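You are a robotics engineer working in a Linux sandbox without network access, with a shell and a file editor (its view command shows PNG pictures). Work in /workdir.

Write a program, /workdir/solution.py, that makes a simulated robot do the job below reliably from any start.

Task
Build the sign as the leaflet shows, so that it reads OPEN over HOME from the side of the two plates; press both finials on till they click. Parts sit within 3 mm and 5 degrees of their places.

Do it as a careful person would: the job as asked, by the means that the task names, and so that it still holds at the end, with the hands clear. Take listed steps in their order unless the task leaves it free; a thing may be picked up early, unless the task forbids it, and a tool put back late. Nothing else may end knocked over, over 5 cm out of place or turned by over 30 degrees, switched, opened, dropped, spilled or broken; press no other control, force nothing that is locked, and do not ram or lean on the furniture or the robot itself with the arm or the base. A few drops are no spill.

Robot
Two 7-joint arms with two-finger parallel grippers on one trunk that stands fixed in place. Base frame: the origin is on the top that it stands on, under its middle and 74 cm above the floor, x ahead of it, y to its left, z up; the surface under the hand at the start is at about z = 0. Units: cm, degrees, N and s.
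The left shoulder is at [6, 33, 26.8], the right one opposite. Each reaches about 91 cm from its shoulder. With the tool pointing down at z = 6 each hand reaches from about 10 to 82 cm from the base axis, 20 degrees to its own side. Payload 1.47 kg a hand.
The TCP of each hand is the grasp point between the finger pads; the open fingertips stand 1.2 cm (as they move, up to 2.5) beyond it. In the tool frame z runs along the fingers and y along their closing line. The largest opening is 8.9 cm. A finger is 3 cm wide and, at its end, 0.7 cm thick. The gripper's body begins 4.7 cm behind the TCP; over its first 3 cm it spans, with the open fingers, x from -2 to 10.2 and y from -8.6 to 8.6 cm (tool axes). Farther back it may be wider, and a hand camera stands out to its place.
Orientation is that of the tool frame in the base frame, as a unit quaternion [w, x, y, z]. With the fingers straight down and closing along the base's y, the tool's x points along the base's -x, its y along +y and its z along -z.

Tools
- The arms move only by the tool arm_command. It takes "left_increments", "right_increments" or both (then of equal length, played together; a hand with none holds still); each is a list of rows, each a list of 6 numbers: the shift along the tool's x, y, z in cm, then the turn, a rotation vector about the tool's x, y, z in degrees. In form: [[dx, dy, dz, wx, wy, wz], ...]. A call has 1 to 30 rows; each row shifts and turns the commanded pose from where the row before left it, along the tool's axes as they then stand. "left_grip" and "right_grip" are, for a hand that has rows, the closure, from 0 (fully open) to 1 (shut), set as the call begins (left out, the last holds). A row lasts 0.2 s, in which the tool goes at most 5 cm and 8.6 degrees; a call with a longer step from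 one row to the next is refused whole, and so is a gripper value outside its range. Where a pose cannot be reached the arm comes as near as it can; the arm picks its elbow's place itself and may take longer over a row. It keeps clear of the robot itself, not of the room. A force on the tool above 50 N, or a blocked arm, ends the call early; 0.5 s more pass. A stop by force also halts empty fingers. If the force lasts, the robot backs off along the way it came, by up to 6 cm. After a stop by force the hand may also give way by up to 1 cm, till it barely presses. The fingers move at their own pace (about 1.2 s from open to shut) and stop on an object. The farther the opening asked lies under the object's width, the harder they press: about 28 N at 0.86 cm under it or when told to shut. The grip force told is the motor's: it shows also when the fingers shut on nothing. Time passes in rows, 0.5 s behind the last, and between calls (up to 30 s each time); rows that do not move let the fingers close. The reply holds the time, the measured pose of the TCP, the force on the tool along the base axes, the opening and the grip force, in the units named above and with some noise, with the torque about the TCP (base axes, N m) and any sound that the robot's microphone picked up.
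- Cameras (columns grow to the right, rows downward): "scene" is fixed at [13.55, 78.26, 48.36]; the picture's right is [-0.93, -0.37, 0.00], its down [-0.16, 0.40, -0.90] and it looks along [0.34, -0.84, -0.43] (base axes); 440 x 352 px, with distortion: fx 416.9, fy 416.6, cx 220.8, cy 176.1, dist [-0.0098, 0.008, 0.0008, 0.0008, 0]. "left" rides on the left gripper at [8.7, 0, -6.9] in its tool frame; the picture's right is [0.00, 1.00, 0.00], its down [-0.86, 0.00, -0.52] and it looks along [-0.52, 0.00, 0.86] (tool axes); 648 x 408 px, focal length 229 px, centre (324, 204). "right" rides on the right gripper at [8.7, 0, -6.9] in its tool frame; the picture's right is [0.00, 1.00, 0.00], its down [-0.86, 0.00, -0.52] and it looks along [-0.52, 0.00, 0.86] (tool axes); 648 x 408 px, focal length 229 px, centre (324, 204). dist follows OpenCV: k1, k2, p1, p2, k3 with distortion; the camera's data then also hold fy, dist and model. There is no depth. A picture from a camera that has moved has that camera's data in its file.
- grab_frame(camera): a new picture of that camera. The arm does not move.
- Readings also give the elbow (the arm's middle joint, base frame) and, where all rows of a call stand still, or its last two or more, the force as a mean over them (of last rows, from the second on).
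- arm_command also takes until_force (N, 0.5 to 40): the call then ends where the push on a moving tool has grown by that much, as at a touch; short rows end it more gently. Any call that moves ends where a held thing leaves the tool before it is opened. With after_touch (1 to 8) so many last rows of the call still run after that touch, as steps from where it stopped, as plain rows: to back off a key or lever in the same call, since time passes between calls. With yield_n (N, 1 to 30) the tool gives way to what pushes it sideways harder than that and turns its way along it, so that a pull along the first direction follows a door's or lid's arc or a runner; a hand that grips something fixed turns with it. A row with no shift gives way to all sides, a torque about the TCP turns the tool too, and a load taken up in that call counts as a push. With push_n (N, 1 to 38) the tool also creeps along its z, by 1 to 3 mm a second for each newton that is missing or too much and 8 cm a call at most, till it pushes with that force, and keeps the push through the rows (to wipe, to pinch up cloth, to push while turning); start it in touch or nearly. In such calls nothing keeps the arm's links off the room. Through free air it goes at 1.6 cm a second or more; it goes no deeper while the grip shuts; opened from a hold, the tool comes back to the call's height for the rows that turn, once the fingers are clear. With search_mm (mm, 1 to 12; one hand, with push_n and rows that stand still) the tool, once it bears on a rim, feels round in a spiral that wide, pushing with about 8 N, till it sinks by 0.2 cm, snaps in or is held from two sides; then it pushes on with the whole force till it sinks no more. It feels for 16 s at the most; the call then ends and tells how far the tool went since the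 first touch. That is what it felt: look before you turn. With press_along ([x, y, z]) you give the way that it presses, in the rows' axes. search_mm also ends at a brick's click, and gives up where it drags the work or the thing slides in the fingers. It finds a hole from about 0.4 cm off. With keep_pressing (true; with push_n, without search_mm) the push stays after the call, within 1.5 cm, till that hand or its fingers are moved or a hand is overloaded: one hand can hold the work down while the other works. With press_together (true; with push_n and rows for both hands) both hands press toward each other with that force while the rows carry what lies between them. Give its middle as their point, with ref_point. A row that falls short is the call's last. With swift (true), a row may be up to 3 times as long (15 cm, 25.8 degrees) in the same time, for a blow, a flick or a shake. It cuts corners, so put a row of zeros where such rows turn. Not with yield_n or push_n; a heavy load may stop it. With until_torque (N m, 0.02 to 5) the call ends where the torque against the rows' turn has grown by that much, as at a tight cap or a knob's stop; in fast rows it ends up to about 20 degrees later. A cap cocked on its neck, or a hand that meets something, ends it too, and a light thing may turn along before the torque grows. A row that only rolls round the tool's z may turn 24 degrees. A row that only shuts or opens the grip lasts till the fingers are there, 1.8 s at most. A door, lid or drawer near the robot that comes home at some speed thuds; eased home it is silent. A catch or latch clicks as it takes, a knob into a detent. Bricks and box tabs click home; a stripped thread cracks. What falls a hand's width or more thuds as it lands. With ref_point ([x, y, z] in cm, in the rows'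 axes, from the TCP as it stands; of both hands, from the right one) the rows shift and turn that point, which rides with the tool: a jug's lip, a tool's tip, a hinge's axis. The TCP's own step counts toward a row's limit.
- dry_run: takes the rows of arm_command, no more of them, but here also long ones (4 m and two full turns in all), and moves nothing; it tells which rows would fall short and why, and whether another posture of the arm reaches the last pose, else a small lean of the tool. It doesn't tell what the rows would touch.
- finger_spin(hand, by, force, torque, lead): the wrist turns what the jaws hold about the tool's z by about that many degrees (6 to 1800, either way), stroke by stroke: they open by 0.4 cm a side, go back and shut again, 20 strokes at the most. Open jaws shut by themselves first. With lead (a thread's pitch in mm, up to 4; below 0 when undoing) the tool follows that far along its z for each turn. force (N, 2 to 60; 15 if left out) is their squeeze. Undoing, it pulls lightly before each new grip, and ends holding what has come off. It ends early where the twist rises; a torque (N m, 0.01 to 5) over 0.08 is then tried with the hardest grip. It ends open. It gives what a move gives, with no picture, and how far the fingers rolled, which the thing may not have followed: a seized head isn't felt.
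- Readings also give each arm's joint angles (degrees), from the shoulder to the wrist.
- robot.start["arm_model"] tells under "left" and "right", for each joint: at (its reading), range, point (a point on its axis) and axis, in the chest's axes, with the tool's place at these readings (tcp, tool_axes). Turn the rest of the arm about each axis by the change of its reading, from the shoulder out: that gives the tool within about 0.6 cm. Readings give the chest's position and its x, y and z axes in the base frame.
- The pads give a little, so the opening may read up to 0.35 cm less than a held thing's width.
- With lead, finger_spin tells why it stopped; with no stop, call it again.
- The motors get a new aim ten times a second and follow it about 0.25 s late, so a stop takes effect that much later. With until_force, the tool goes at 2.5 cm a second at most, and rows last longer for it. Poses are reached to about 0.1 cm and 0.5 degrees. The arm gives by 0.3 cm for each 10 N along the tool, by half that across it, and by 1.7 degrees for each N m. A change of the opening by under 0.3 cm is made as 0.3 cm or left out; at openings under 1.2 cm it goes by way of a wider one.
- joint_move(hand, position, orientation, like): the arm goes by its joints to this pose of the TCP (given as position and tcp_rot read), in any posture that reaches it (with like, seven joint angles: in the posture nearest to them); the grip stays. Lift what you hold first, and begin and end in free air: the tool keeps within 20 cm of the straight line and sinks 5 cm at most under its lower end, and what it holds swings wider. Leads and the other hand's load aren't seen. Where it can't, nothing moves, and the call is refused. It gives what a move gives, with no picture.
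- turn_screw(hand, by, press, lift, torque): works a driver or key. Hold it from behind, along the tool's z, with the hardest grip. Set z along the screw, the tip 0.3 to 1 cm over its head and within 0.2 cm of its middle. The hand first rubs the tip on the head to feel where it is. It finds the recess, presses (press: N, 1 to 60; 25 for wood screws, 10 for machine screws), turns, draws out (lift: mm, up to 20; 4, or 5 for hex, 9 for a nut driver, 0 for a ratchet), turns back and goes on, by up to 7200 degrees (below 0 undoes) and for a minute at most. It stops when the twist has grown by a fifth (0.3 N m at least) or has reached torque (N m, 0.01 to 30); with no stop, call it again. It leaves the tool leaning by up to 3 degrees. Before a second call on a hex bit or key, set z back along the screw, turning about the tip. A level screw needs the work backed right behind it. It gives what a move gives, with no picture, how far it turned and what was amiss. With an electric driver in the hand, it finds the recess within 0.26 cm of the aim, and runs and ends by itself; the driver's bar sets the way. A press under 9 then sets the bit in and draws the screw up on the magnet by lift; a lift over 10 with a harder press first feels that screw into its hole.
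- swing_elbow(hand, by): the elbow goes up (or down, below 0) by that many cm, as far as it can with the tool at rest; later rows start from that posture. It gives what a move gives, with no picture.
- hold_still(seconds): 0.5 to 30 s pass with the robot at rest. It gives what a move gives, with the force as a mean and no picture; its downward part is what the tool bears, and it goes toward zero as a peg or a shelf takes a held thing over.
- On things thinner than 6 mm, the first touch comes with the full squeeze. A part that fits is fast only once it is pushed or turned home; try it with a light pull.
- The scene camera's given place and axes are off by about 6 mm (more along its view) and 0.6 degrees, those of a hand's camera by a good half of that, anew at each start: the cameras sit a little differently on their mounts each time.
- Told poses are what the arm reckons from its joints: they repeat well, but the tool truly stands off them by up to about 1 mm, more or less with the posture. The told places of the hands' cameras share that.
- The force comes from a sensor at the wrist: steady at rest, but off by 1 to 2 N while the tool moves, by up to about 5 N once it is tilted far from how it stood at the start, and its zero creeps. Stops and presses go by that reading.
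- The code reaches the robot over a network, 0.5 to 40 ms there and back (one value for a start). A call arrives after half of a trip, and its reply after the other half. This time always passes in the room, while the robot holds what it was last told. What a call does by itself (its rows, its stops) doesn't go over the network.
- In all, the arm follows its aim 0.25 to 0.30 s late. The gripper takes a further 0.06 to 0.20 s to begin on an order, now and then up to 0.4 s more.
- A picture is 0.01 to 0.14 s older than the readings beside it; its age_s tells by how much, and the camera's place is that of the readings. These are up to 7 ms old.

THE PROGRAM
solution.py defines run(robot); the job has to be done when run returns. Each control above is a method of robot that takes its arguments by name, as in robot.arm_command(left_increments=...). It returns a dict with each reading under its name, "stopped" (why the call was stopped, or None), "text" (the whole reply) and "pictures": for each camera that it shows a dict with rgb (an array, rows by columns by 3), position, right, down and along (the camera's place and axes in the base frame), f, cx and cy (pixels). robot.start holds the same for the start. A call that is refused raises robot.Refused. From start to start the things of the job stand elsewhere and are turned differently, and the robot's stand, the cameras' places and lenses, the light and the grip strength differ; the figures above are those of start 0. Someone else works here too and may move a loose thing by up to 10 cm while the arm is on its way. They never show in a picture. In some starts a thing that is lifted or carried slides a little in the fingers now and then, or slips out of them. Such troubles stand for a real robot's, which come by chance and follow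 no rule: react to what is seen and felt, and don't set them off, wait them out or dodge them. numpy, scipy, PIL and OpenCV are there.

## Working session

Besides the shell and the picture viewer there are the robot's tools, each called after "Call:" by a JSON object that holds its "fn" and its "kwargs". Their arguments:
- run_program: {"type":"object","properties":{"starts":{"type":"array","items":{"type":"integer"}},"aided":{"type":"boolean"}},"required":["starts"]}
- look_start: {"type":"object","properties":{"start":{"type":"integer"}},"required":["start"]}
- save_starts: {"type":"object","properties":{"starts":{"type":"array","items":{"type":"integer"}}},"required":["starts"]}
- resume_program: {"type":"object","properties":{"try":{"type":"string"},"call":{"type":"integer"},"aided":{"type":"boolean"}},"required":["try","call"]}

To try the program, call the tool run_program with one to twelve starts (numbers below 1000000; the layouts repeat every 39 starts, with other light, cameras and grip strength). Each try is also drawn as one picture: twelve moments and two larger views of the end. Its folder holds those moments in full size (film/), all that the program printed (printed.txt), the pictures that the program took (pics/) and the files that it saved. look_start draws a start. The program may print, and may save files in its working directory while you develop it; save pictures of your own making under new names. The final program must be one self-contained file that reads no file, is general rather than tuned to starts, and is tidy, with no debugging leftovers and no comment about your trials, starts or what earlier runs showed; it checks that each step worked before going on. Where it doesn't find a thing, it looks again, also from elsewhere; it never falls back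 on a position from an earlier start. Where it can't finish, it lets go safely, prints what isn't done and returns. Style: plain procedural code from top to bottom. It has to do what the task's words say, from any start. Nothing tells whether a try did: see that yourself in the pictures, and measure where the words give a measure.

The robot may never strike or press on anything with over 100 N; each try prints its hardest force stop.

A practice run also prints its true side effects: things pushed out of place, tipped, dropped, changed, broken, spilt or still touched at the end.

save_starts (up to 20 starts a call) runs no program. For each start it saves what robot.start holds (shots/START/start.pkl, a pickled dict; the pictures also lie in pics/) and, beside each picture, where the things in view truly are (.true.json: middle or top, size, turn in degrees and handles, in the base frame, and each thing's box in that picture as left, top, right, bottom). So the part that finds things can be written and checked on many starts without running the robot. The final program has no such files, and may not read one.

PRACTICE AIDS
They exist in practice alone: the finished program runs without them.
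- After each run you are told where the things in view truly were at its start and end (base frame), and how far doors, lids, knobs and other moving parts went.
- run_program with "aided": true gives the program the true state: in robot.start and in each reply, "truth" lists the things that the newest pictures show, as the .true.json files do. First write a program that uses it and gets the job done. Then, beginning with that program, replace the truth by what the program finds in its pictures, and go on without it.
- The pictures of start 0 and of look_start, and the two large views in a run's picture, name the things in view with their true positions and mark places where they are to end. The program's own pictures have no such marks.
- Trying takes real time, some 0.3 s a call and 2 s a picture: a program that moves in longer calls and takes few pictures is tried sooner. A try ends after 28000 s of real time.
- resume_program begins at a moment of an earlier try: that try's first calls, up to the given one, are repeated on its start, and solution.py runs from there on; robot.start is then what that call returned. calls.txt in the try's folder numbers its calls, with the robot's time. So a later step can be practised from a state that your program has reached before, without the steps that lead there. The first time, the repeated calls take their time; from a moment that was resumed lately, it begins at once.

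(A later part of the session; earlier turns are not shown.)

```bash
cd /workdir; cat src/c_vision.py src/d_find.py
```

```text
# ---------------------------------------------------------------- pictures

MOUNT = shift(8.663, 0, -6.855) @ turn(y=-31.13) @ turn(z=90)
PACKING = np.float32(4096)  # Maps are kept as 16-bit numbers, scaled by this.


def camera_of(view):
    return view["told"] @ state["camera_error"][view["hand"]]


def project(view, points):
    """Pixel places and depths of points."""
    camera = camera_of(view)
    p = (points - camera[:3, 3]) @ camera[:3, :3]
    return p[..., :2] / np.maximum(p[..., 2:], 0.1) * view["f"] + view["centre"], p[..., 2]


def sample(image, pixels, mode=cv2.INTER_LINEAR):
    flat = pixels.reshape(-1, 2)
    padded = np.zeros((len(flat) // 256 + 1, 256, 2), np.float32)
    padded.reshape(-1, 2)[:len(flat)] = flat
    values = cv2.remap(image, padded, None, mode).reshape(-1, *image.shape[2:])
    values = values[:len(flat)].reshape(pixels.shape[:-1] + image.shape[2:])
    return values / PACKING if image.dtype == np.int16 else values


def smooth(view):
    return cv2.GaussianBlur(np.float32(view["rgb"]), (0, 0), 0.7)


def make_view(hand, picture, gap):
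    """A picture with its camera, its edge maps and a mask of what the gripper leaves free."""
    told = np.eye(4)
    told[:3, :3] = Rotation.from_matrix(np.c_[picture["right"], picture["down"], picture["along"]]).as_matrix()
    told[:3, 3] = picture["position"]
    view = {"hand": hand, "told": told, "tool": told @ inv(MOUNT), "gap": gap, "f": picture["f"],
            "centre": np.array([picture["cx"], picture["cy"]]) - 0.5, "rgb": picture["rgb"], "colours": {}}
    view["linear"] = np.int16(cv2.GaussianBlur(np.float32(picture["rgb"] / 128) ** 2.2, (0, 0), 0.7) * PACKING)
    mask_gripper(view)
    return view


def mask_gripper(view):
    view["free"] = free_mask(view)
    view["fine"] = np.int16(grain_map(smooth(view)) * PACKING) * view["free"][..., None]
    view["coarse"] = cv2.GaussianBlur(view["fine"], (0, 0), 1.5)


def grain_map(image):
    """Per pixel a vector as long as the edge there is clear, at twice the angle of its gradient."""
    light = cv2.blur(image.mean(2), (5, 5))[..., None] + 25
    gx, gy = (cv2.Sobel(image, -1, *order, scale=1 / 8) / light for order in ((1, 0), (0, 1)))
    double = np.dstack([(gx * gx - gy * gy).sum(2), (2 * gx * gy).sum(2)])
    power = length(double)[..., None]
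    return double / (power + max(0.03 ** 2, 4 * np.median(power[::3, ::3])))


def grain_across(along):
    """The grain that edges with these directions in the picture have."""
    dx, dy = along[..., 0], along[..., 1]
    return np.stack([dy * dy - dx * dx, -2 * dx * dy], -1)


def free_mask(view):
    mask = np.ones(view["rgb"].shape[:2], np.uint8)
    for points in gripper_hulls(view["gap"]):
        pixels, _ = project(view, apply(view["tool"], points))
        cv2.fillConvexPoly(mask, cv2.convexHull(np.int32(np.round(pixels))), 0)
    mask[[0, -1]] = mask[:, [0, -1]] = 0
    return cv2.erode(mask, np.ones((7, 7), np.uint8))


def in_sight(view, pixels, depth):
    return (sample(view["free"], pixels, cv2.INTER_NEAREST) > 0) & (depth > 3)


# ---------------------------------------------------------------- the gripper's shape

# Straight edges of an open finger's outline, in tool axes.
FINGER_EDGES = np.array([[(1.52, 5.13, 1.03), (1.52, 4.64, 1.03)], [(1.52, 5.2, 0.85), (1.51, 5.22, -0.49)],
                         [(0.72, 5.9, -0.12), (0.71, 5.92, -2.36)], [(1.12, 4.43, 1.01), (-1.03, 4.45, 1.05)],
                         [(-1.4, 4.43, 0.78), (-1.43, 4.44, -2.41)], [(0.61, 6.7, -3.46), (0.6, 7.44, -4.18)]])


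def fingertip(gap):
    """How far the fingertips stand beyond the TCP at this opening."""
    return np.interp(gap, (0, 1.8, 3.6, 5.3, 7, 8.9), (2.45, 2.5, 2.43, 2.23, 1.85, 1.22))


def corners(xs, ys, zs):
    return np.array([(x, y, z) for x in xs for y in ys for z in zs], float)


def gripper_hulls(gap):
    """Convex pieces of the fingers, their links and the body, in tool axes."""
    g, tip = gap / 2, fingertip(gap)
    hulls = [np.r_[corners((-2.2, 2.2), (-5.2, 5.2), (-4.7,)), corners((-3, 3), (-5.3, 5.3), (-9,))]]
    for side in (1, -1):
        pad = np.r_[corners((-1.55, 1.55), (g, g + 0.7), (tip,)),
                    corners((-1.55, 1.55), (g, g + 1.4), (tip - 1, tip - 4))]
        link = np.r_[corners((-1.5, 1.5), (g + 0.3, g + 1.5), (tip - 3.7, tip - 5.3)),
                     corners((-1.5, 1.5), (1.2,), (-4.7,))]
        knuckle = np.r_[corners((-0.7, 0.7), (g + 1.4,), (tip - 4, tip - 5.5)),
                        corners((-0.7, 0.7), (g + 4.95,), (tip - 6.6, tip - 7.4)),
                        corners((-0.7, 0.7), (4.5,), (-7.5,))]
        hulls += [piece * (1, side, 1) for piece in (pad, link, knuckle)]
    return hulls


# ---------------------------------------------------------------- fitting models to edges

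def find_edges(view, points, directions, reach, masked=True):
    """For model edge points: the distance to the picture's edge, how that changes as the
    point moves, and a weight. Points that aren't in sight are left out."""
    pixels, depth = project(view, points)
    along = project(view, points + 0.02 * directions)[0] - pixels
    seen = length(along) * depth > 0.004 * view["f"]
    if masked:
        seen &= in_sight(view, pixels, depth)
    points, pixels, along = points[seen], pixels[seen], unit(along[seen])
    if not len(points):
        return points, np.zeros(0), points, np.zeros(0)
    normal = along[:, ::-1] * (1, -1)
    offsets = np.arange(-reach - 1, reach + 1.01, 0.5)
    line = pixels[:, None] + offsets[:, None] * normal[:, None]
    profile = sum(sample(view["linear"], line + k * along[:, None]) for k in (-1, 0, 1)) / 3
    slope = length(profile[:, 2:] - profile[:, :-2]) / (profile.mean((1, 2))[:, None] + 0.1)
    middle, before, after, offsets = slope[:, 1:-1], slope[:, :-2], slope[:, 2:], offsets[2:-2]
    strength = middle / (middle + 0.08) * ((middle >= before) & (middle > after))
    best = np.arange(len(points)), (strength * np.exp(-(offsets / reach) ** 2)).argmax(1)
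    bend = np.minimum(before[best] - 2 * middle[best] + after[best], -1e-9)
    distance = offsets[best[1]] + np.clip(0.25 * (before[best] - after[best]) / bend, -0.25, 0.25)
    rate = np.stack([((project(view, points + 0.01 * axis)[0] - pixels) * normal).sum(1) * 100
                     for axis in np.eye(3)], 1)
    return points, distance, rate, strength[best] ** 2


def hidden(points, eye, obstacles):
    covered = np.zeros(len(points), bool)
    for pose, half, radius in obstacles:
        start = apply(inv(pose), eye)
        sides = np.array([-1, 1])[:, None, None] * (half + radius + 0.1)
        shares = (sides - start) / (apply(inv(pose), points) - start + 1e-9)
        enters, leaves = shares.min(0).max(1), shares.max(0).min(1)
        covered |= (enters < np.minimum(leaves, 1)) & (leaves > 0)
    return covered


def seen_outline(view, kind, pose, cover=()):
    """A part's outline in base axes, without what the obstacles in cover hide."""
    eye = camera_of(view)[:3, 3]
    points, directions = outline(kind, apply(inv(pose), eye))
    points = apply(pose, points)
    seen = ~hidden(points, eye, cover)
    return points[seen], directions[seen] @ pose[:3, :3].T


def model_edges(view, kind, pose, reach, cover=()):
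    return find_edges(view, *seen_outline(view, kind, pose, cover), reach)


def finger_outline():
    return np.concatenate([edge(a * (1, side, 1), b * (1, side, 1), UP, UP, 0.25)
                           for a, b in FINGER_EDGES for side in (1, -1)])


def finger_edges(view, reach):
    rows = finger_outline()
    return find_edges(view, apply(view["tool"], rows[:, 0]), rows[:, 1] @ view["tool"][:3, :3].T, reach, False)


def rates_for(frame, points, rate):
    """How the pixel distances change with a shift and a turn about the frame's own axes."""
    rate = rate @ frame[:3, :3]
    return np.c_[rate, np.radians(np.cross(apply(inv(frame), points), rate))]


def solve(rates, distance, weight, reach, spread, so_far):
    """One robust least-squares step; spread tells how far each unknown may go from its start."""
    prior = 1 / np.maximum(spread, 1e-4) ** 2
    step = np.zeros(len(prior))
    for scale in (reach / 2, reach / 4):
        w = weight / (1 + ((distance - rates @ step) / max(scale, 0.5)) ** 2)
        step = np.linalg.solve(rates.T * w @ rates + np.diag(prior), rates.T @ (w * distance) - prior * so_far)
    return step


def fit_together(models, views, spread, frame, reaches):
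    """The motion that lays models (kind, pose, cover) on the edges of the views. It shifts and
    turns about the axes of frame by about as much as spread says."""
    total = np.zeros(6)
    for reach in reaches:
        motion = frame @ twist(total) @ inv(frame)
        found = [model_edges(view, kind, motion @ pose, reach, cover) for view in views for kind, pose, cover in models]
        points, distance, rate, weight = (np.concatenate(column) for column in zip(*found))
        total += solve(rates_for(moved(frame, frame[:3, :3] @ total[:3]), points, rate),
                       distance, weight, reach, spread, total)
    return frame @ twist(total) @ inv(frame)


def refine(kind, pose, views, spread, frame=None, reaches=(4, 3, 2, 2, 1.5), cover=()):
    """Moves one model onto the edges of the views; without a frame, about level axes."""
    frame = shift(*pose[:3, 3]) if frame is None else frame
    return fit_together([(kind, pose, cover)], views, spread, frame, reaches) @ pose


# ---------------------------------------------------------------- finding parts

CELL = 0.5
GROUND = np.stack(np.meshgrid(np.arange(-12, 80, CELL), np.arange(-100, 75, CELL), indexing="ij"), -1)
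LEAST_MATCH = {"white": 0.33, "wood": 0.45, "red": 0.42, "green": 0.42, "blue": 0.42}
ON_TABLE = np.array([1.5, 1.5, 0, 0, 0, 6])
ANYHOW = np.array([0.6, 0.6, 0.6, 10.0, 10.0, 6.0])
AS_LAID, FALLEN, PROPPED = range(3)


def known():
    return [part for part in state["parts"] if part["pose"] is not None]


def colour_map(view, colour):
    """How much each pixel looks like a part of this colour. White parts show by their edges."""
    if colour not in view["colours"]:
        view["colours"][colour] = np.int16(likeness(view, colour) * PACKING)
    return view["colours"][colour]


def likeness(view, colour):
    tone = np.log(smooth(view) + 4)
    red, green, blue = (tone - np.median(tone[::4, ::4], (0, 1))).transpose(2, 0, 1)
    redness, blueness = red - green, blue - green
    purple = redness + 0.5 * blueness
    if colour == "white":
        neutral = np.clip((0.25 - np.hypot(purple * 2, blueness)) * 12, 0, 1)
        return cv2.GaussianBlur(length(view["fine"] / PACKING) * cv2.erode(neutral, np.ones((3, 3))), (0, 0), 2) * 2
    margin = {"red": purple - 0.2, "green": -purple - 0.17,
              "blue": np.minimum(blueness - 0.15 * green - 0.25, 0.2 - abs(purple)),
              "wood": np.minimum(-blueness - 0.16, 0.2 - abs(purple))}[colour]
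    return np.clip(0.5 + margin * 10, 0, 1)


def behind_leaflet(view, points):
    if state["leaflet"] is None:
        return np.zeros(points.shape[:-1], bool)
    face = inv(state["leaflet"] @ turn(x=-LEAFLET_LEAN))
    eye, points = apply(face, view["told"][:3, 3]), apply(face, points)
    crossing = eye + (points - eye) * (eye[1] / (eye[1] - np.maximum(points[..., 1:2], 0.1)))
    return (points[..., 1] > 0) & (abs(crossing[..., 0]) < 21.5) & (crossing[..., 2] < LEAFLET_FACE + 1)


def unexplained(view):
    """A copy of a view without the leaflet's print and the edges of the parts whose places are known."""
    camera, (rows, columns) = camera_of(view), view["free"].shape
    pixels = np.stack(np.meshgrid(np.arange(1.5, columns, 4), np.arange(1.5, rows, 4)), -1)
    rays = np.dstack([(pixels - view["centre"]) / view["f"], np.ones(pixels.shape[:2])]) @ camera[:3, :3].T
    ends = camera[:3, 3] + rays * camera[2, 3] / np.maximum(-rays[..., 2:], 0.05)
    keep = cv2.erode(cv2.resize(np.uint8(~behind_leaflet(view, ends)), (columns, rows)), np.ones((5, 5)))
    for part in known():
        points, directions = seen_outline(view, part["kind"], part["pose"])
        strokes, depth = project(view, points[:, None] + directions[:, None] * [[-0.3], [0.3]])
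        cv2.polylines(keep, list(np.int32(np.round(strokes[depth.min(1) > 3]))), False, 0, 4)
    fine = view["fine"] * keep[..., None]
    return {**view, "fine": fine, "coarse": cv2.GaussianBlur(fine, (0, 0), 1.5), "colours": {}}


def votes(views, colour, height):
    """A plan of the table that tells where the views agree on a colour at this height."""
    cells = np.dstack([GROUND, np.full(GROUND.shape[:2], height)])
    total, weights = 0.0, 0.2 / 40 ** 2
    for view in views:
        pixels, depth = project(view, cells)
        weight = (in_sight(view, pixels, depth) & ~behind_leaflet(view, cells)) / length(cells - view["told"][:3, 3]) ** 2
        total, weights = total + weight * sample(colour_map(view, colour), pixels), weights + weight
    return np.float32(total / weights)


def resting(kind, rotation):
    """The pose of a part that lies like this with its middle over the origin."""
    low = apply(rotation, edges_of(kind)[:, 0] if kind in GLYPHS else part_points(kind))[:, 2].min()
    if kind == "finial":
        low = min(apply(rotation, BALL)[2] - BALL_RADIUS, 0 if rotation[2, 2] > 0.9 else np.inf)
    return shift(*-apply(rotation, UP * SIZE[kind][2] / 2)[:2], -low) @ rotation


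def rests_of(kind, manner=FALLEN):
    """The ways in which a part can lie: as the kit is laid out, on any face, or else on the plinth
    or propped up by something."""
    if kind in ("post", "finial"):
        faces = [turn(y=90 if kind == "post" else 85), np.eye(4)]
        slants = [turn(y=angle) for angle in (45, 60, 75, 105, 120, 135) if kind == "post"]
    else:
        flat = 91.7 if kind in GLYPHS else 90
        faces = [np.eye(4), turn(x=flat), turn(x=-flat), turn(y=90), turn(y=-90), turn(x=180)][:1 if kind == "rail" else 6]
        slants = [rotation for angle in range(0, 360, 18) if angle % 90
                  for rotation in (turn(x=angle), turn(y=angle), turn(y=angle) @ turn(x=90))]
    rests = [resting(kind, rotation) for rotation in faces]
    if manner == PROPPED:
        return [shift(z=SIZE["plinth"][2]) @ rest for rest in rests] + [resting(kind, rotation) for rotation in slants]
    return rests if manner == FALLEN else rests[:1]


def likely_spots(plan, kind, rest, count, preference=1.0):
    """Places and headings at which the part's footprint stands out in a plan of votes."""
    extent = np.ptp(apply(rest, part_points(kind)), axis=0)[:2]
    half = int(length(extent) / 2 / CELL) + 6
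    x, y = np.mgrid[-half:half + 1, -half:half + 1] * CELL
    yaws = np.arange(0, 180, 3 if extent.max() > 20 else 10)
    fits = []
    for c, s in zip(np.cos(np.radians(yaws)), np.sin(np.radians(yaws))):
        beyond = np.maximum(abs(c * x + s * y) - extent[0] / 2, abs(c * y - s * x) - extent[1] / 2)
        core, ring = beyond < 0.1, (beyond > 1) & (beyond < 2.5)
        fits.append(cv2.filter2D(plan, -1, core / core.sum() - 0.8 * ring / ring.sum()))
    best, which, spots = np.max(fits, 0), np.argmax(fits, 0), []
    best *= (best > 0.12) * preference
    while len(spots) < count and best.max() > 0:
        i = np.unravel_index(best.argmax(), best.shape)
        spots.append(shift(*GROUND[i]) @ turn(z=yaws[which[i]]))
        best[length(GROUND - GROUND[i]) < max(2.6, extent.max() / 3)] = 0
    return spots


def nearest_views(views, point, count):
    """The closest views that show a point."""
    showing = [view for view in views
               if in_sight(view, *project(view, point[None]))[0] and not behind_leaflet(view, point) and distances(
                   np.linspace(view["told"][:3, 3], point, 20), robot_obstacles()).min() > 0]
    return sorted(showing, key=lambda view: length(view["told"][:3, 3] - point))[:count]


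def agreement(view, kind, pose, layer, slides=np.zeros((1, 2)), cover=(), axes=np.eye(3)[:2], crosswise=False):
    """How many pixels of the model's outline lie on edges that run the same way, for each slide of
    the model along the axes; and how many are in sight. crosswise counts only level edges."""
    points, directions = seen_outline(view, kind, pose, cover)
    pixels, depth = project(view, points)
    along = project(view, points + 0.4 * directions)[0] - pixels
    weight = length(along) * in_sight(view, pixels, depth) * (unit(along)[:, 0] ** 2 if crosswise else 1)
    rates = np.stack([project(view, points + axis)[0] - project(view, points - axis)[0]
                      for axis in axes / 2]).reshape(len(axes), -1)
    grain = sample(view[layer], pixels + (slides @ rates).reshape(len(slides), -1, 2))
    wanted = grain_across(unit(along)) * weight[:, None]
    return grain.reshape(len(slides), -1) @ wanted.ravel(), weight.sum()


def match(kind, pose, views, cover=()):
    """The evidence for a part at this pose, and the share of its outline that is borne out."""
    found, sought = np.sum([np.hstack(agreement(view, kind, pose, "fine", cover=cover)) for view in views], 0)
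    return found - 0.3 * sought, found / (sought + 20)


def search(kind, spot, rest, views, span, step, spread=ON_TABLE):
    """The best poses of a part near a spot, one each way round, after a coarse search."""
    steps = np.arange(-span, span + 0.1, step)
    slides = np.stack(np.meshgrid(steps, steps), -1).reshape(-1, 2)
    size = np.ptp(apply(rest, part_points(kind))[:, :2], axis=0).max()
    yaws = np.arange(0, 180, 12) if size < 8 else np.arange(-3, 4) * 55 / size
    one_sided = SYMMETRY.get(kind) != 2 or rest[2, 2] < 0.9
    if one_sided:
        yaws = np.r_[yaws, yaws + 180]
    tried = []
    for yaw in yaws:
        pose = spot @ turn(z=yaw) @ rest
        found, sought = map(sum, zip(*(agreement(view, kind, pose, "coarse", slides) for view in views)))
        tried.append((found.max() - 0.15 * sought, yaw, moved(pose, (*slides[found.argmax()], 0))))
    tried.sort(key=lambda entry: -entry[0])
    rivals = [entry for entry in tried if one_sided and abs((entry[1] - tried[0][1]) % 360 - 180) < 60]
    poses = [refine(kind, entry[2], views, spread, middle_of(kind, entry[2])) for entry in tried[:1] + rivals[:1]]
    return sorted(({"kind": kind, "pose": pose, "match": match(kind, pose, views)} for pose in poses),
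                  key=lambda find: -find["match"][0])


def middle_of(kind, pose):
    return shift(*apply(pose, (0, 0, SIZE[kind][2] / 2)))


def camera_shift(views):
    """The shift of a camera on its mount that best lays the open fingers' outline on its pictures."""
    grain = cv2.GaussianBlur(grain_map(sum(map(smooth, views)) / len(views)), (0, 0), 1.5)
    shifts = np.mgrid[-0.9:0.91:0.1, -0.9:0.91:0.1, -1.6:1.61:0.2].reshape(3, -1).T
    rows = finger_outline()
    ends = [apply(inv(MOUNT), rows[:, 0] + k * rows[:, 1]) - shifts[:, None] for k in (0, 0.1)]
    pixels, ahead = (p[..., :2] / p[..., 2:] * views[0]["f"] + views[0]["centre"] for p in ends)
    return shifts[(sample(grain, pixels) * grain_across(unit(ahead - pixels))).sum((1, 2)).argmax()]


def calibrate(views):
    """Fits the cameras' places on their mounts to the open fingers and to the plinth."""
    spread, total = np.r_[np.tile((0.3, 0.3, 0.6, 0.4, 0.4, 0.4), 2), ON_TABLE], np.zeros(18)
    for i, hand in enumerate(HANDS):
        total[6 * i:6 * i + 3] = camera_shift([view for view in views if view["hand"] == hand])
        state["camera_error"][hand] = twist(total[6 * i:6 * i + 6])
    plinth = state["parts"][0]
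    find_sign(nearest_views(views, plinth["pose"][:3, 3] + 3 * UP, 6))
    for reach in np.repeat((8, 5, 3, 2, 1.5), 3):
        state["camera_error"] = {"left": twist(total[:6]), "right": twist(total[6:12])}
        rows, frame = [], shift(*plinth["pose"][:3, 3])
        for view in views:
            found = finger_edges(view, min(reach, 3)), model_edges(view, "plinth", plinth["pose"], reach)
            for on_plinth, (points, distance, rate, weight) in enumerate(found):
                rates = np.zeros((len(points), 3, 6))
                rates[:, HANDS.index(view["hand"])] = -rates_for(camera_of(view), points, rate)
                rates[:, 2] = on_plinth * rates_for(frame, points, rate)
                rows.append((rates.reshape(-1, 18), distance, weight))
        total[12:] = 0
        total += solve(*(np.concatenate(column) for column in zip(*rows)), reach, spread, total)
        plinth["pose"] = frame @ twist(total[12:]) @ inv(frame) @ plinth["pose"]
    for view in views:
        mask_gripper(view)
    leaflet, share = find_leaflet(views, plinth["pose"])
    if share > LEAST_MATCH["white"]:
        state["leaflet"] = leaflet


def find_leaflet(views, plinth):
    """The leaflet stands somewhere behind the plinth and faces the robot."""
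    steps = np.arange(-1.6, 1.7, 0.4)
    slides, tried = np.stack(np.meshgrid(steps, steps), -1).reshape(-1, 2), []
    views = nearest_views(views, plinth[:3, 3] + (16, 0, 3), 5)
    for x in np.arange(10, 35, 3.5):
        for y in np.arange(-14, 15, 3.5):
            for yaw in np.arange(-96, -83, 2):
                pose = shift(*plinth[:2, 3] + (x, y)) @ turn(z=yaw)
                found = sum(agreement(view, "leaflet", pose, "coarse", slides)[0] for view in views)
                tried.append((np.max(found), moved(pose, (*slides[np.argmax(found)], 0))))
    pose = refine("leaflet", max(tried, key=lambda entry: entry[0])[1], views, ON_TABLE, reaches=(8, 6, 4, 3, 2))
    return pose, match("leaflet", pose, views)[1]


def tint(kind, pose, views):
    """How much of the part's colour the views show along its middle."""
    if COLOUR[kind] == "white":
        return 1.0
    width, _, height = SIZE[kind]
    share = np.linspace(-1, 1, 9)[:, None]
    points = apply(pose, {"post": 4.7 * UP + share * 4 * UP, "finial": BALL + share * 0.8 * UP}.get(
        kind, 0.9 * height * UP + share * (0.45 * width, 0, 0)))
    shown = np.concatenate([sample(colour_map(view, COLOUR[kind]), pixels)[in_sight(view, pixels, depth)]
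                            for view in views for pixels, depth in [project(view, points)]])
    return shown.sum() / (len(shown) + 1)


def fits_near(kinds, spot, rest, views, spread):
    """The best fits of each of these like-sized kinds near a spot."""
    views = nearest_views(views, middle_of(kinds[0], spot @ rest)[:3, 3], 5)
    if not views:
        return []
    first = search(kinds[0], spot, rest, views[:4], 3.0, 0.5)[0]
    if first["match"][1] < 0.6 * LEAST_MATCH[COLOUR[kinds[0]]]:
        return []
    finds = [find for kind in kinds for find in search(kind, first["pose"] @ inv(rest), rest, views, 1.8, 0.36, spread)]
    return [find for find in finds if find["match"][1] > LEAST_MATCH[COLOUR[find["kind"]]]
            and tint(find["kind"], find["pose"], views) > 0.4]


def overlap(a, b):
    points = apply(a["pose"], part_points(a["kind"]))
    return distances(points, part_obstacles(b["kind"], b["pose"])).min() < -0.4


def locate(parts, views, manner):
    """Looks for parts that are alike in colour and size; sets the poses of those it finds, and gives them."""
    if not parts:
        return []
    kinds = sorted({part["kind"] for part in parts})
    white, views = kinds[0] in GLYPHS, [unexplained(view) for view in views]
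    taken = robot_obstacles() + room_obstacles()[:2] + cover_for(None)
    plans, kept = {}, []
    nearness = np.max([0.4 + 0.6 * np.exp(-(length(GROUND - spot[:2]) / 18) ** 2) if spot is not None else np.ones(GROUND.shape[:2])
                       for part in parts for spot in part["traces"] or [None]], 0)
    for rest in rests_of(kinds[0], manner):
        level = 3 * (apply(rest, part_points(kinds[0]))[:, 2].min() > 2)
        if level not in plans:
            plan = plans[level] = votes(views, COLOUR[kinds[0]], level + (1.8 if white else 1.3))
            plan[distances(np.dstack([GROUND, np.full(plan.shape, level + 1.3)]), taken) < (1.2 if white else 0.2)] = 0
            plan[(GROUND[..., 0] < -3) | (abs(GROUND[..., 1] - state["leaflet"][1, 3] - 2) > 50)] = 0
        count = len(parts) + ((22, 4, 1) if white else (2, 2, 1))[manner]
        for spot in likely_spots(plans[level], kinds[0], turn(x=90) if white and manner else rest, count, nearness):
            sure = [finds[0] for finds in kept if finds[0]["match"][1] > 0.48]
            if white and manner == AS_LAID and (len(sure) >= len(parts) or any(
                    length(spot[:3, 3] - find["pose"][:3, 3]) < 3.2 for find in sure)):
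                continue
            finds = [find for find in fits_near(kinds, spot, rest, views, ANYHOW if manner == PROPPED else ON_TABLE)
                     if not any(overlap(find, part) for part in known())]
            if finds:
                kept = best_apart(kept + [sorted(finds, key=lambda find: -find["match"][0])])
    assign(parts, kept[:len(parts)])
    return [part for part in parts if part["pose"] is not None]


def best_apart(spots):
    """Of lists of rival fits, the best ones that don't overlap, best first."""
    kept = []
    for finds in sorted(spots, key=lambda finds: -finds[0]["match"][1]):
        if not any(overlap(finds[0], rival[0]) for rival in kept):
            kept.append(finds)
    return kept


def assign(parts, spots):
    """Shares out spots among parts so that the evidence is greatest. Notes for each how much better
    than the least it matches, and by how much it leads its rivals."""
    best = [[next((find for find in finds if find["kind"] == part["kind"]), None) for finds in spots] for part in parts]
    evidence = np.array([[find["match"][0] if find else -1e6 for find in row] for row in best])
    for i, j in zip(*linear_sum_assignment(-evidence.reshape(len(parts), -1))):
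        if best[i][j]:
            rivals = [find["match"][0] for find in spots[j] if find is not best[i][j]]
            parts[i].update(pose=best[i][j]["pose"], lead=evidence[i, j] - max(rivals, default=-999),
                            excess=best[i][j]["match"][1] - LEAST_MATCH[COLOUR[parts[i]["kind"]]])
```

```bash
cd /workdir; cat src/g_plan.py src/h_look.py
```

```text
# ---------------------------------------------------------------- planning

SLOT_DEPTH = 1.6
JAW_PLAY, RELEASE_PLAY = 1.4, 0.6
HARD_GRIP, HARD_CARRY, HARD_PLATE_CARRY = 8, 11, 6
COLUMN_BERTH = 3.5


def holds(kind, upright):
    """Ways to hold a part: closing axis, spot, width, how far the fingertips pass the spot, cost."""
    if kind in GLYPHS:
        return ([(1, (x, 0, 5), GLYPH_THICKNESS, 1.3, 3 * abs(x)) for x in (0, -1.2, 1.2)]
                + [(0, (0, 0, 5), 4.1, 1.7, 4), (0, (0, 0, 2.6), 4.3, 1, 5), (2, (0, 0, 3.45), 6.9, 1, 7)])
    if kind == "post":
        return [(axis, (0, 0, z), 1.8, 1.3, abs(z - 6) / 5) for z in (4.5, 6, 7.8) for axis in (0, 1)]
    if kind == "finial":
        return [(1, BALL, 2 * BALL_RADIUS, 1.3, 0), (2, (0, 0, 1.7), 3.4, 1.3, 3)]
    if kind == "rail":
        return [(1, (x, 0, 1.1), 3.4, 0.7, abs(x) / 4) for x in (0, -6.2, 6.2)]
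    span = SIZE[kind][0]
    if upright:
        return [(1, (x, 0, 2), 1.6, -0.5, abs(x) / 3) for x in (0, 2 - span / 2, span / 2 - 2)]
    return ([(1, (x, 0, z), 1.6, 1, 1) for x in (2.5 - span / 2, span / 2 - 2.5) for z in (1.8, 2.6)]
            + [(2, (x, 0, 1.8), 3.6, 1, 1) for x in (0, 3 - span / 2, span / 2 - 3)]
            + [(0, (0, 0, 1.8), span, 1, 4)] * (span + JAW_PLAY < FULL_GAP))


def grips_for(kind, pose):
    """Tool poses that grip a part where it rests, with their widths and costs."""
    found, floor = [], max(0, apply(pose, part_points(kind))[:, 2].min()) + 0.25
    for axis, spot, width, past, cost in holds(kind, pose[2, 2] > 0.9):
        slope = np.arcsin(np.clip(pose[2, axis], -1, 1))
        frame = shift(*apply(pose, spot)) @ turn(z=heading(pose[:3, axis]) - 90) @ turn(x=np.degrees(slope))
        reach = min(past, (frame[2, 3] - floor - (width / 2 + 1.4) * abs(np.sin(slope))) / np.cos(slope))
        if abs(slope) > 0.85 or reach < min(past, -0.45):
            continue
        for lean in (0, 15, -15, 30, -30, 45, -45, 60, -60):
            side = np.sign(lean or 1) * 1.55
            corner = (frame @ shift(side * (1 - abs(lean) / 45), 0, -reach) @ turn(y=lean)
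                      @ shift(x=-side, z=fingertip(width)))
            found += [(corner @ DOWN @ turn(z=flip), width, cost + (lean / 35) ** 2 + 3 * abs(slope)) for flip in (0, 180)]
    if not found:
        return np.zeros((0, 4, 4)), np.zeros(0), np.zeros(0)
    poses, widths, costs = map(np.array, zip(*found))
    body = hand_points(FULL_GAP)[0]
    clear = [distances(apply(each, body[body[:, 2] < -4.6]), part_obstacles(kind, pose)).min() > 0.2 for each in poses]
    costs += 0.5 * np.maximum(7 - distances((poses @ MOUNT)[:, :3, 3], part_obstacles(kind, pose)), 0)
    return poses[clear], widths[clear], costs[clear]


def table_room(poses, width, slack=0.0):
    """The room between the hand's body and the table, or 0 where the fingers would come too low."""
    points, margins = hand_points(round(width, 1))
    heights = placed(poses, points)[..., 2] + slack
    return np.where(heights.min(1) > 0.15, heights[:, margins > 0.4].min(1) - 1, 0)


def approaches(hand, poses, outs, widths, play, obstacles, loads=None):
    """For tool poses and the shifts that lead away from them: the postures at the outer ends and their
    costs. The fingers stand wider than widths by play; loads holds the points of what is carried.
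    Once a part is in the hand, a little less room will do."""
    shifts, slack = np.tile(np.eye(4), (len(poses), 1, 1)), 0.3 if state["load"] else 0.0
    room, spare = np.zeros(len(poses)), np.full(len(poses), COLUMN_BERTH)
    for width in np.unique(widths):
        room[widths == width] = table_room(poses[widths == width], width, slack)
    columns = robot_obstacles()[3::3]
    sunk = 0 if loads is None else np.minimum(distances(loads, obstacles).min(1), 0)
    for share in (0, 0.1, 0.3, 0.6, 1):
        shifts[:, :3, 3] = share * outs
        for width in np.unique(widths[room > 0.1]):
            chosen = (widths == width) & (room > 0.1)
            passing = (shifts @ poses)[chosen]
            room[chosen] = np.minimum(room[chosen], hand_room(passing, width + play, obstacles) + slack / 2)
            if distances(passing[:, :3, 3], columns).min() < 16:
                spare[chosen] = np.minimum(spare[chosen], hand_room(passing, width + play, columns))
        if loads is not None:
            room = np.minimum(room, distances(loads + share * outs[:, None], obstacles).min(1) - sunk + 0.3)
    best, costs, clear = np.zeros((len(poses), 7)), np.full(len(poses), np.inf), np.flatnonzero(room > 0.1)
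    if len(clear):
        q, cost = postures(hand, poses[clear])
        index, seed = np.nonzero(np.isfinite(cost))
        if len(index):
            q, cost, index = q[index, seed], cost[index, seed], clear[index]
            outer, arrived = converge(hand, (shifts @ poses)[index], q)
            arm = np.minimum(*(arm_room(hand, each, 3.0, obstacles + [TABLE]) for each in (q, outer)))
            cost = np.maximum(cost, awkwardness(hand, outer)) + np.where(arrived & (arm > 1), 0, np.inf)
            cost += np.clip(1 - arm / 4, 0, 1) * 2 + np.clip(1 - room[index], 0, 1) * 4 + (COLUMN_BERTH - spare[index]) * 8
            cost += np.maximum(doubt(hand, q, 3.0), doubt(hand, outer, 3.0))
            for i in np.argsort(-cost):
                best[index[i]], costs[index[i]] = outer[i], cost[i]
    return best, costs


def pick_options(part):
    """All grips of a part that a hand can take."""
    kind, pose = part["kind"], part["pose"]
    poses, widths, costs = (np.concatenate([column] * 2) for column in grips_for(kind, pose))
    outs, options = np.tile(UP * 8, (len(poses), 1)), []
    outs[len(poses) // 2:] = -poses[len(poses) // 2:, :3, 2] * 8 + UP
    points = apply(pose, part_points(kind))
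    costs[len(poses) // 2:] += 0.3 if points[:, 2].min() < 1 else 6
    for hand in HANDS if len(poses) else ():
        q, cost = approaches(hand, poses, outs, widths, JAW_PLAY, obstacles_for(hand, part, alone=True),
                             np.tile(points, (len(poses), 1, 1)))
        options += [{"hand": hand, "grip": inv(pose) @ poses[i], "width": widths[i], "out": outs[i], "posture": q[i],
                     "cost": costs[i] + cost[i]} for i in np.flatnonzero(np.isfinite(cost))]
    return options


def put_options(hand, part, grips, widths, goals, rise):
    """For each grip the best of the goal poses: its index, the posture above it and a cost."""
    poses = (goals[None] @ grips[:, None]).reshape(-1, 4, 4)
    q, cost = approaches(hand, poses, np.tile(UP * rise, (len(poses), 1)),
                         np.repeat(widths, len(goals)), RELEASE_PLAY, obstacles_for(hand, part, alone=True))
    cost = cost.reshape(len(grips), -1)
    best = np.arange(len(grips)), cost.argmin(1)
    return best[1], q.reshape(len(grips), -1, 7)[best], cost[best]


def turned_alike(kind, pose):
    count = SYMMETRY.get(kind, 1)
    return np.array([pose @ turn(z=360 * i / count) for i in range(count)])


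def lean_cost(poses):
    return (np.degrees(np.arccos(np.clip(-poses[..., 2, 2], -1, 1))) / 40) ** 2


def unfit(pose, width):
    """A first cost of letting go of a part with the tool at this pose."""
    return lean_cost(pose) if table_room(pose[None], width)[0] > 0.1 else np.inf


def plan_carry(part, options, goals, rise):
    """The best of the options to grip a part for taking it to one of the goal poses, or None."""
    best = None
    for hand in HANDS if len(goals) else ():
        plans = [{**option, "cost": option["cost"] + unfit(goals[0] @ option["grip"], option["width"]) + 0.4 * parked(hand)}
                 for option in options if option["hand"] == hand]
        plans = sorted((plan for plan in plans if np.isfinite(plan["cost"])), key=cost_of)
        for i in range(0, len(plans), 8):
            batch = plans[i:i + 8]
            if batch[0]["cost"] + 0.5 > cost_of(best):
                break
            _, _, costs = put_options(hand, part, np.array([plan["grip"] for plan in batch]),
                                      np.array([plan["width"] for plan in batch]), goals, rise)
            best = min([best] + [{**plan, "cost": plan["cost"] + cost} for plan, cost in zip(batch, costs)], key=cost_of)
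    return best


def cost_of(plan):
    return plan["cost"] if plan else np.inf


def open_places(part, rest=None):
    """Poses in which a part can be put down in the open, away from the sign: as it was laid out,
    unless another way to rest is given."""
    plinth, rest = state["parts"][0]["pose"], rests_of(part["kind"])[0] if rest is None else rest
    cells = np.dstack([GROUND, np.full(GROUND.shape[:2], 1.5)])[::4, ::4].reshape(-1, 3)
    offsets = cells - state["leaflet"][:3, 3]
    cells = cells[(cells[:, 0] > 14) & (offsets[:, 0] < -4) & (offsets[:, 1] > -28) & (offsets[:, 1] < 40)]
    room = distances(cells, obstacles_for("left", part, alone=True)) - max(SIZE[part["kind"]]) / 2
    room = np.minimum(room, distances(cells, [block(plinth, (-17.5, 17.5), (-5.6, 40), (0, 3))]) - 4)
    worth, places = np.minimum(room, 6) - length(cells - plinth[:3, 3]) / 30, []
    while len(places) < 8 * 12 and room[worth.argmax()] > 0.5 and np.isfinite(worth.max()):
        cell = cells[worth.argmax()]
        places += [shift(*cell[:2]) @ turn(z=yaw) @ rest for yaw in range(0, 360, 30)]
        worth[length(cells - cell) < 9] = -np.inf
    return np.array(places).reshape(-1, 4, 4)


def stopovers(part, rest, goals, rise):
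    """The places at which a part best rests like this on its way to one of the goal poses, and the
    cost of carrying it on from there."""
    places = open_places(part, rest)
    grips, widths, costs = grips_for(part["kind"], rest)
    if not (len(places) and len(grips) and len(goals)):
        return places[:0], np.inf
    grips, onward = inv(rest) @ grips, np.full(len(places), np.inf)
    costs = costs + [unfit(goals[0] @ grip, width) for grip, width in zip(grips, widths)]
    likely = np.argsort(costs)[:max(min(340 // len(goals), np.isfinite(costs).sum()), 1)]
    for hand in HANDS:
        totals = costs[likely] + put_options(hand, part, grips[likely], widths[likely], goals, rise)[2]
        for total, i in sorted(zip(totals, likely))[:2]:
            if np.isfinite(total):
                _, picks = approaches(hand, places @ grips[i], np.tile(UP * 8, (len(places), 1)),
                                      np.full(len(places), widths[i]), JAW_PLAY, obstacles_for(hand, part, alone=True))
                onward = np.minimum(onward, total + picks)
    best = np.argsort(onward)[:24]
    return places[best[onward[best] < onward.min() + 3]], onward.min()


def best_stopovers(part, goals, rise):
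    """Where to put a part down for a new grip: as it was laid out, or first on another face."""
    (usual, *others), options = rests_of(part["kind"]), pick_options(part)
    places = stopovers(part, usual, goals, rise)[0]
    choices = [(cost_of(plan_carry(part, options, places, 4)), places)]
    if options and choices[0][0] > 2 * HARD_CARRY:
        for rest in others:
            between, onward = stopovers(part, rest, places, 4)
            choices.append((cost_of(plan_carry(part, options, between, 4)) + onward, between))
    return min(choices, key=lambda choice: choice[0])[1]


def free_pulls(part):
    """The shifts over the table that best take a part into the open without running into anything."""
    points = apply(part["pose"], part_points(part["kind"])) + 0.3 * UP
    obstacles = obstacles_for("left", part, alone=True)
    pulls = np.array([(x, y, 0) for reach in (5, 10) for x, y in arc(0, 0, reach, reach)[::2]])
    room = distances(points + np.linspace(0, 1, 9)[:, None, None, None] * pulls[:, None], obstacles).min(2)
    clear = room.min(0) > np.minimum(room[0], 0.2) - 0.15
    landed = points[None] * (1, 1, 0) + pulls[:, None] + UP
    worth = np.minimum(distances(landed, obstacles).min(1), 6) - length(landed.mean(1) - state["parts"][0]["pose"][:3, 3]) / 8
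    return pulls[[i for i in np.argsort(-worth) if clear[i]][:4]]


def plan_touch(part, top, pulls, leans):
    """The best way to set the shut fingers on the top of a part and go on by one of the pulls, the
    earlier in the list the better; or None."""
    ways = np.array([turn(z=yaw) @ turn(y=lean) @ turn(z=spin) @ DOWN @ shift(z=-fingertip(0))
                     for yaw in range(0, 360, 30) for lean in leans for spin in ((0, 90, 180, 270) if lean else (0,))])
    ways[:, 2, 3] -= placed(ways, hand_points(0.0)[0])[..., 2].min(1)
    poses, shut, plans = shift(*top) @ ways, np.zeros(len(ways)), [None]
    for hand in HANDS:
        obstacles = obstacles_for(hand, part, alone=True)
        q, cost = approaches(hand, poses, np.tile(UP * 4, (len(ways), 1)), shut, 0, obstacles)
        cost += 10 * lean_cost(poses) + 0.4 * parked(hand)
        for i, pull in enumerate(pulls):
            total = cost + 2 * i + approaches(hand, poses, np.tile(pull, (len(ways), 1)), shut, 0, obstacles)[1]
            best = total.argmin()
            plans.append({"hand": hand, "posture": q[best], "way": ways[best], "pull": pull, "cost": total[best]})
    return min(plans, key=cost_of)


def pick_cost(part, among):
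    """The cost of the best grip of a part, if only these other parts were there."""
    parts, state["parts"] = state["parts"], among
    cost = min(map(cost_of, pick_options(part)), default=np.inf)
    state["parts"] = parts
    return cost


def shut_in_by(kind, pose):
    """The loose parts that would be hard to take once a part of this kind stands at this pose."""
    sign = state["parts"][:1] + state["seated"]
    return [part for part in loose() if distances(part["pose"][:3, 3], part_obstacles(kind, pose)) < 20
            and pick_cost(part, sign + [{"kind": kind, "pose": pose}]) > max(HARD_GRIP, pick_cost(part, sign) + 1)]


def loose():
    return [part for part in state["parts"][1:] if part["pose"] is not None and "seat" not in part]


# ---------------------------------------------------------------- looking round

# Places over the table, from the plinth, and the ways in which the camera faces there.
STATIONS = ((12, 32, 180), (12, 26, 60), (-2, 40, 110), (-16, 32, 160), (-14, 16, -110), (8, 8, 130),
            (-18, -4, 180), (10, -4, -60), (12, -26, -130), (-2, -30, -70), (-16, -24, -160), (-16, -8, -70))
GROUPS = (["rail"], ["day"], ["time"], ["post"], ["finial"], list(GLYPHS))


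def best_plinth(views):
    finds = [find for spot in likely_spots(votes(views, "wood", 3.0), "plinth", np.eye(4), 3)
             for find in search("plinth", spot, np.eye(4), views, 2.0, 0.4) if find["match"][1] > 0.45]
    return max(finds, key=lambda find: find["match"][0])["pose"] if finds else None


def find_plinth(views):
    """Finds the plinth and the leaflet behind it, in these views or else in more from high above."""
    for y in (0, -35, 30, None):
        pose = best_plinth(views)
        if pose is not None:
            leaflet, share = find_leaflet(views, pose)
            if share > LEAST_MATCH["white"]:
                state["parts"][0]["pose"], state["leaflet"] = pose, leaflet
                return True
        if y is not None:
            views += visit([viewpoint(np.array([32.0, y, 0]), 0, 32, 0, (0, -30, 30))])
    return False


def tour(stations, middle, height):
    return visit([viewpoint(middle * (1, 1, 0) + (x, y, 0), azimuth, height, 0, (0, -30, 30))
                  for x, y, azimuth in stations])


def close_up(part):
    """A viewpoint that shows a part well: the face of a letter or plate, or anything else from above."""
    kind, pose = part["kind"], part["pose"]
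    lean = 15 if kind in GLYPHS or kind in PLATE_X else 0
    return viewpoint(middle_of(kind, pose)[:3, 3], heading(pose[:3, 1]), 13, lean, (0, -25, 25, 180, 155, 205))


def lost(among=None):
    return [part for part in among or state["parts"] if part["pose"] is None]


def lose(part, spot):
    """Notes that a part has to be looked for, first near this spot."""
    part.update(pose=None, traces=part["traces"][-2:] + [spot], stopped_over=False)


def identify(views, manner):
    """Finds the lost parts in these views; those that are in doubt get a closer look."""
    for kinds in GROUPS:
        parts = [part for part in lost() if part["kind"] in kinds]
        doubtful = [part for part in locate(parts, views, manner) if part["excess"] < 0.11 or part["lead"] < 60 or manner]
        views += visit([close_up(part) for part in doubtful])
        for part in doubtful:
            lose(part, middle_of(part["kind"], part["pose"])[:3, 3])
        for part in locate([part for part in parts if doubtful and part["pose"] is None], views, manner):
            if part["excess"] < (0.04, 0.12, 0.2 if part["kind"] in GLYPHS else 0.08)[manner * (part["kind"] != "finial")]:
                part["pose"] = None
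            elif manner and part["kind"] in PLATE_X and print_side(part, views) < 0:
                part["pose"] = part["pose"] @ shift(z=SIZE[part["kind"]][2]) @ turn(x=180)
    for part in loose():
        y = middle_of(part["kind"], part["pose"])[1, 3] - state["leaflet"][1, 3]
        state["sides"] = min(state["sides"][0], y - 7), max(state["sides"][1], y + 5)


def print_side(plate, views):
    """How much lighter a plate's faces are near its top edge, where its words are, than near the other."""
    (width, depth, height), pose = SIZE[plate["kind"]], plate["pose"]
    total, weights = 0.0, 0.2 / 30 ** 2
    for view in nearest_views(views, middle_of(plate["kind"], pose)[:3, 3], 6):
        eye = apply(inv(pose), camera_of(view)[:3, 3])
        points = apply(pose, corners(np.linspace(-0.3, 0.3, 30) * width, (np.sign(eye[1]) * depth / 2,), np.linspace(0.4, height - 0.4, 10)))
        pixels, distance = project(view, points)
        if (in_sight(view, pixels, distance) & ~hidden(points, camera_of(view)[:3, 3], cover_for(plate) + [TABLE])).all():
            lower, upper = sample(smooth(view), pixels).min(1).reshape(30, 2, 5).mean((0, 2)) + 10
            weight = max(abs(unit(eye)[1]) - 0.3, 0) / length(eye) ** 2
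            total, weights = total + weight * np.log(upper / lower), weights + weight
    return total / weights


def look_all_over(parts, views, manners):
    """Tours the table, from other sides each time, till these parts are found; tells whether they are."""
    for turn_by, nearer in ((100, 8), (-100, 3)):
        stations = [(x - nearer, y, azimuth + turn_by) for x, y, azimuth in STATIONS]
        views += tour(stations, state["parts"][0]["pose"][:3, 3], 26)
        if found(parts, views, manners):
            return True
    return False


def found(parts, views, manners):
    for manner in manners:
        if lost(parts):
            identify(views, manner)
    return not lost(parts)


def survey():
    """Finds all that belongs to the job; tells whether at least the plinth shows."""
    views = [make_view(hand, state["reading"]["pictures"][hand], gap_of(hand)) for hand in HANDS]
    if not find_plinth(views):
        return False
    views += tour(STATIONS, state["parts"][0]["pose"][:3, 3], 26)
    calibrate(views)
    if not found(state["parts"], views, [AS_LAID]):
        look_all_over(state["parts"], views, [AS_LAID])
    return True


def find_again(parts, spot, manner):
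    """Looks for parts that aren't where they were, and for any that went with them: first round
    that spot, then all over."""
    for part in parts:
        lose(part, spot if part["pose"] is None else part["pose"][:3, 3])
    views = tour([(0, 0, azimuth) for azimuth in (0, 90, 180, 270)], spot, 22)
    for part in loose():
        shares = [refit(part, view)[1] for view in views if shows_well(view, part, 42)]
        if shares and np.mean(shares) < 1:
            lose(part, part["pose"][:3, 3])
            parts = parts + [part]
    manners = range(manner, PROPPED + 1)
    return found(parts, views, manners) or look_all_over(parts, views, manners)


# ---------------------------------------------------------------- watching parts

IN_HAND = np.array([0.15, 0.03, 0.1, 0.3, 0.7, 0.3])
SLID = np.array([0.4, 0.03, 0.4, 0.3, 1.0, 0.3])
SIGN_PLAY = np.array([0.3, 0.3, 0.15, 0.15, 0.15, 0.6])
SEAT_PLAY = np.array([0.08, 0.08, 0.3, 2.0, 2.0, 1.0])


def cover_for(part):
    """What may hide a part's edges."""
    return [box for each in known() if each is not part for box in part_obstacles(each["kind"], each["pose"])]


def best_slide(models, view, axes, span):
    """The shift along two axes that best lays models (kind, pose, cover) on a view's edges."""
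    slides = np.mgrid[-10:11, -10:11].reshape(2, -1).T / 10
    found = sum(agreement(view, kind, pose, "coarse", slides * span, cover, axes)[0] for kind, pose, cover in models)
    return shift(*slides[np.argmax(found * (1 - 0.15 * length(slides)))] * span @ axes)


def refit(part, view):
    """The best pose of a loose part near its known one, and how well the view bears it out."""
    kind, cover = part["kind"], cover_for(part)
    pose = best_slide([(kind, part["pose"], cover)], view, np.eye(3)[:2], 1.0) @ part["pose"]
    pose = refine(kind, pose, [view], ON_TABLE / (3, 3, 1, 1, 1, 2), middle_of(kind, pose), cover=cover)
    return pose, match(kind, pose, [view], cover)[1] / LEAST_MATCH[COLOUR[kind]]


def still_there(part, view):
    """Refines a loose part's pose in a close view; tells whether it shows there."""
    pose, borne_out = refit(part, view)
    there = borne_out > 1.3 or borne_out > 1 and tint(part["kind"], pose, [view]) > 0.4
    if there:
        part["pose"] = pose
    return there


def shows_well(view, part, distance):
    """Whether most of a part's place is in a view, within this distance."""
    kind, pose, eye = part["kind"], part["pose"], camera_of(view)[:3, 3]
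    points = seen_outline(view, kind, pose, cover_for(part) + robot_obstacles())[0]
    return (length(pose[:3, 3] - eye) < distance
            and in_sight(view, *project(view, points)).sum() > 0.7 * len(outline(kind, apply(inv(pose), eye))[0]))


def vanished(part, view):
    return shows_well(view, part, 28) and refit(part, view)[1] < 0.6


def crosswise_share(view, kind, pose):
    """How well a view bears out those edges of a held part that show a slide between the pads."""
    found, sought = agreement(view, kind, pose, "fine", crosswise=True)
    return found[0] / (sought + 5)


def see_held(view):
    """Notes where the held part is in the hand. It may have swung between the pads or slid, most
    likely downward."""
    load = state["load"]
    kind, expected, pads = load["kind"], view["tool"] @ load["pose"], view["tool"] @ shift(z=1.5)
    pose = refine(kind, expected, [view], IN_HAND, pads)
    share = crosswise_share(view, kind, pose)
    if share < 0.5:
        across = unit(np.cross(pads[:3, 1], UP))
        axes = np.array([np.cross(pads[:3, 1], across), across])
        slides, rivals = np.mgrid[-0.9:1.51:0.1, -0.9:0.91:0.15].reshape(2, -1).T, [(share + 0.15, pose)]
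        costs = np.hypot(slides[:, 0] * np.where(slides[:, 0] > 0, 0.1, 0.2), slides[:, 1] * 0.3)
        for notch in (0, -1, 1, -2, 2, -4, 4, -6, 6):
            swung = pads @ turn(y=notch * 26 / max(SIZE[kind])) @ inv(pads) @ expected
            i = np.argmax(agreement(view, kind, swung, "coarse", slides, axes=axes, crosswise=True)[0] * (1 - 2 * costs))
            rival = refine(kind, moved(swung, slides[i] @ axes), [view], SLID, pads)
            rivals.append((crosswise_share(view, kind, rival) - 0.1 * abs(notch) ** 0.7 - costs[i], rival))
        pose = max(rivals, key=lambda rival: rival[0])[1]
    load["pose"] = inv(view["tool"]) @ pose


def moved_models(models, motion):
    return [(kind, motion @ pose, [(motion @ middle, half, radius) for middle, half, radius in cover])
            for kind, pose, cover in models]


def see_sign(view, cover):
    """How the plinth and all that sits on it stand off their known places in this view, or None."""
    plinth = state["parts"][0]
    models = [(part["kind"], part["pose"], cover + cover_for(part)) for part in [plinth] + state["seated"]]
    slid = best_slide(models, view, view["told"][:3, :2].T, 0.6)
    motion = fit_together(moved_models(models, slid), [view], SIGN_PLAY, slid @ plinth["pose"], (4, 3, 2, 2, 1.5)) @ slid
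    found, sought = np.sum([np.hstack(agreement(view, kind, pose, "fine", cover=boxes))
                            for kind, pose, boxes in moved_models(models, motion)], 0)
    state["dbg"] = found, sought
    return motion if found > 0.35 * sought else None


def see_base(base, view, cover):
    """The pose of the plinth or the rail as this view shows it, or None. Their places are noted."""
    motion = see_sign(view, cover)
    if motion is None:
        return None
    plinth = state["parts"][0]
    shown, pose = motion @ plinth["pose"], motion @ base["pose"]
    if base is not plinth:
        pose = refine(base["kind"], pose, [view], np.array([0.1, 0.1, 0.03, 0.1, 0.1, 0.3]), reaches=(3, 2, 1.5),
                      cover=cover + cover_for(base))
        base["seat"] = levelled(inv(shown) @ pose, base["seat"][2, 3])
    move_sign(levelled(shown, 0))
    return pose


def levelled(pose, height):
    return shift(*pose[:2, 3], height) @ turn(z=heading(pose[:3, 0]))


def move_sign(pose):
    state["parts"][0]["pose"] = pose
    for part in state["seated"]:
        part["pose"] = part["base"]["pose"] @ part["seat"]


def find_sign(views):
    """Finds the plinth anew; tells whether it shows."""
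    pose = best_plinth(views) if views else None
    if pose is not None:
        move_sign(pose)
    return pose is not None


def sits(part, base, seat, view):
    """Whether a view shows a part in its seat."""
    kind, cover = part["kind"], cover_for(part)
    shown = see_base(base, view, [])
    if shown is None:
        return False
    pose = refine(kind, shown @ seat, [view], SEAT_PLAY, cover=cover)
    share = match(kind, pose, [view], cover)[1]
    state["dbg"] = share, inv(shown @ seat) @ pose
    return share > LEAST_MATCH[COLOUR[kind]] and near(pose, shown @ seat, 0.28, 4.5)
```

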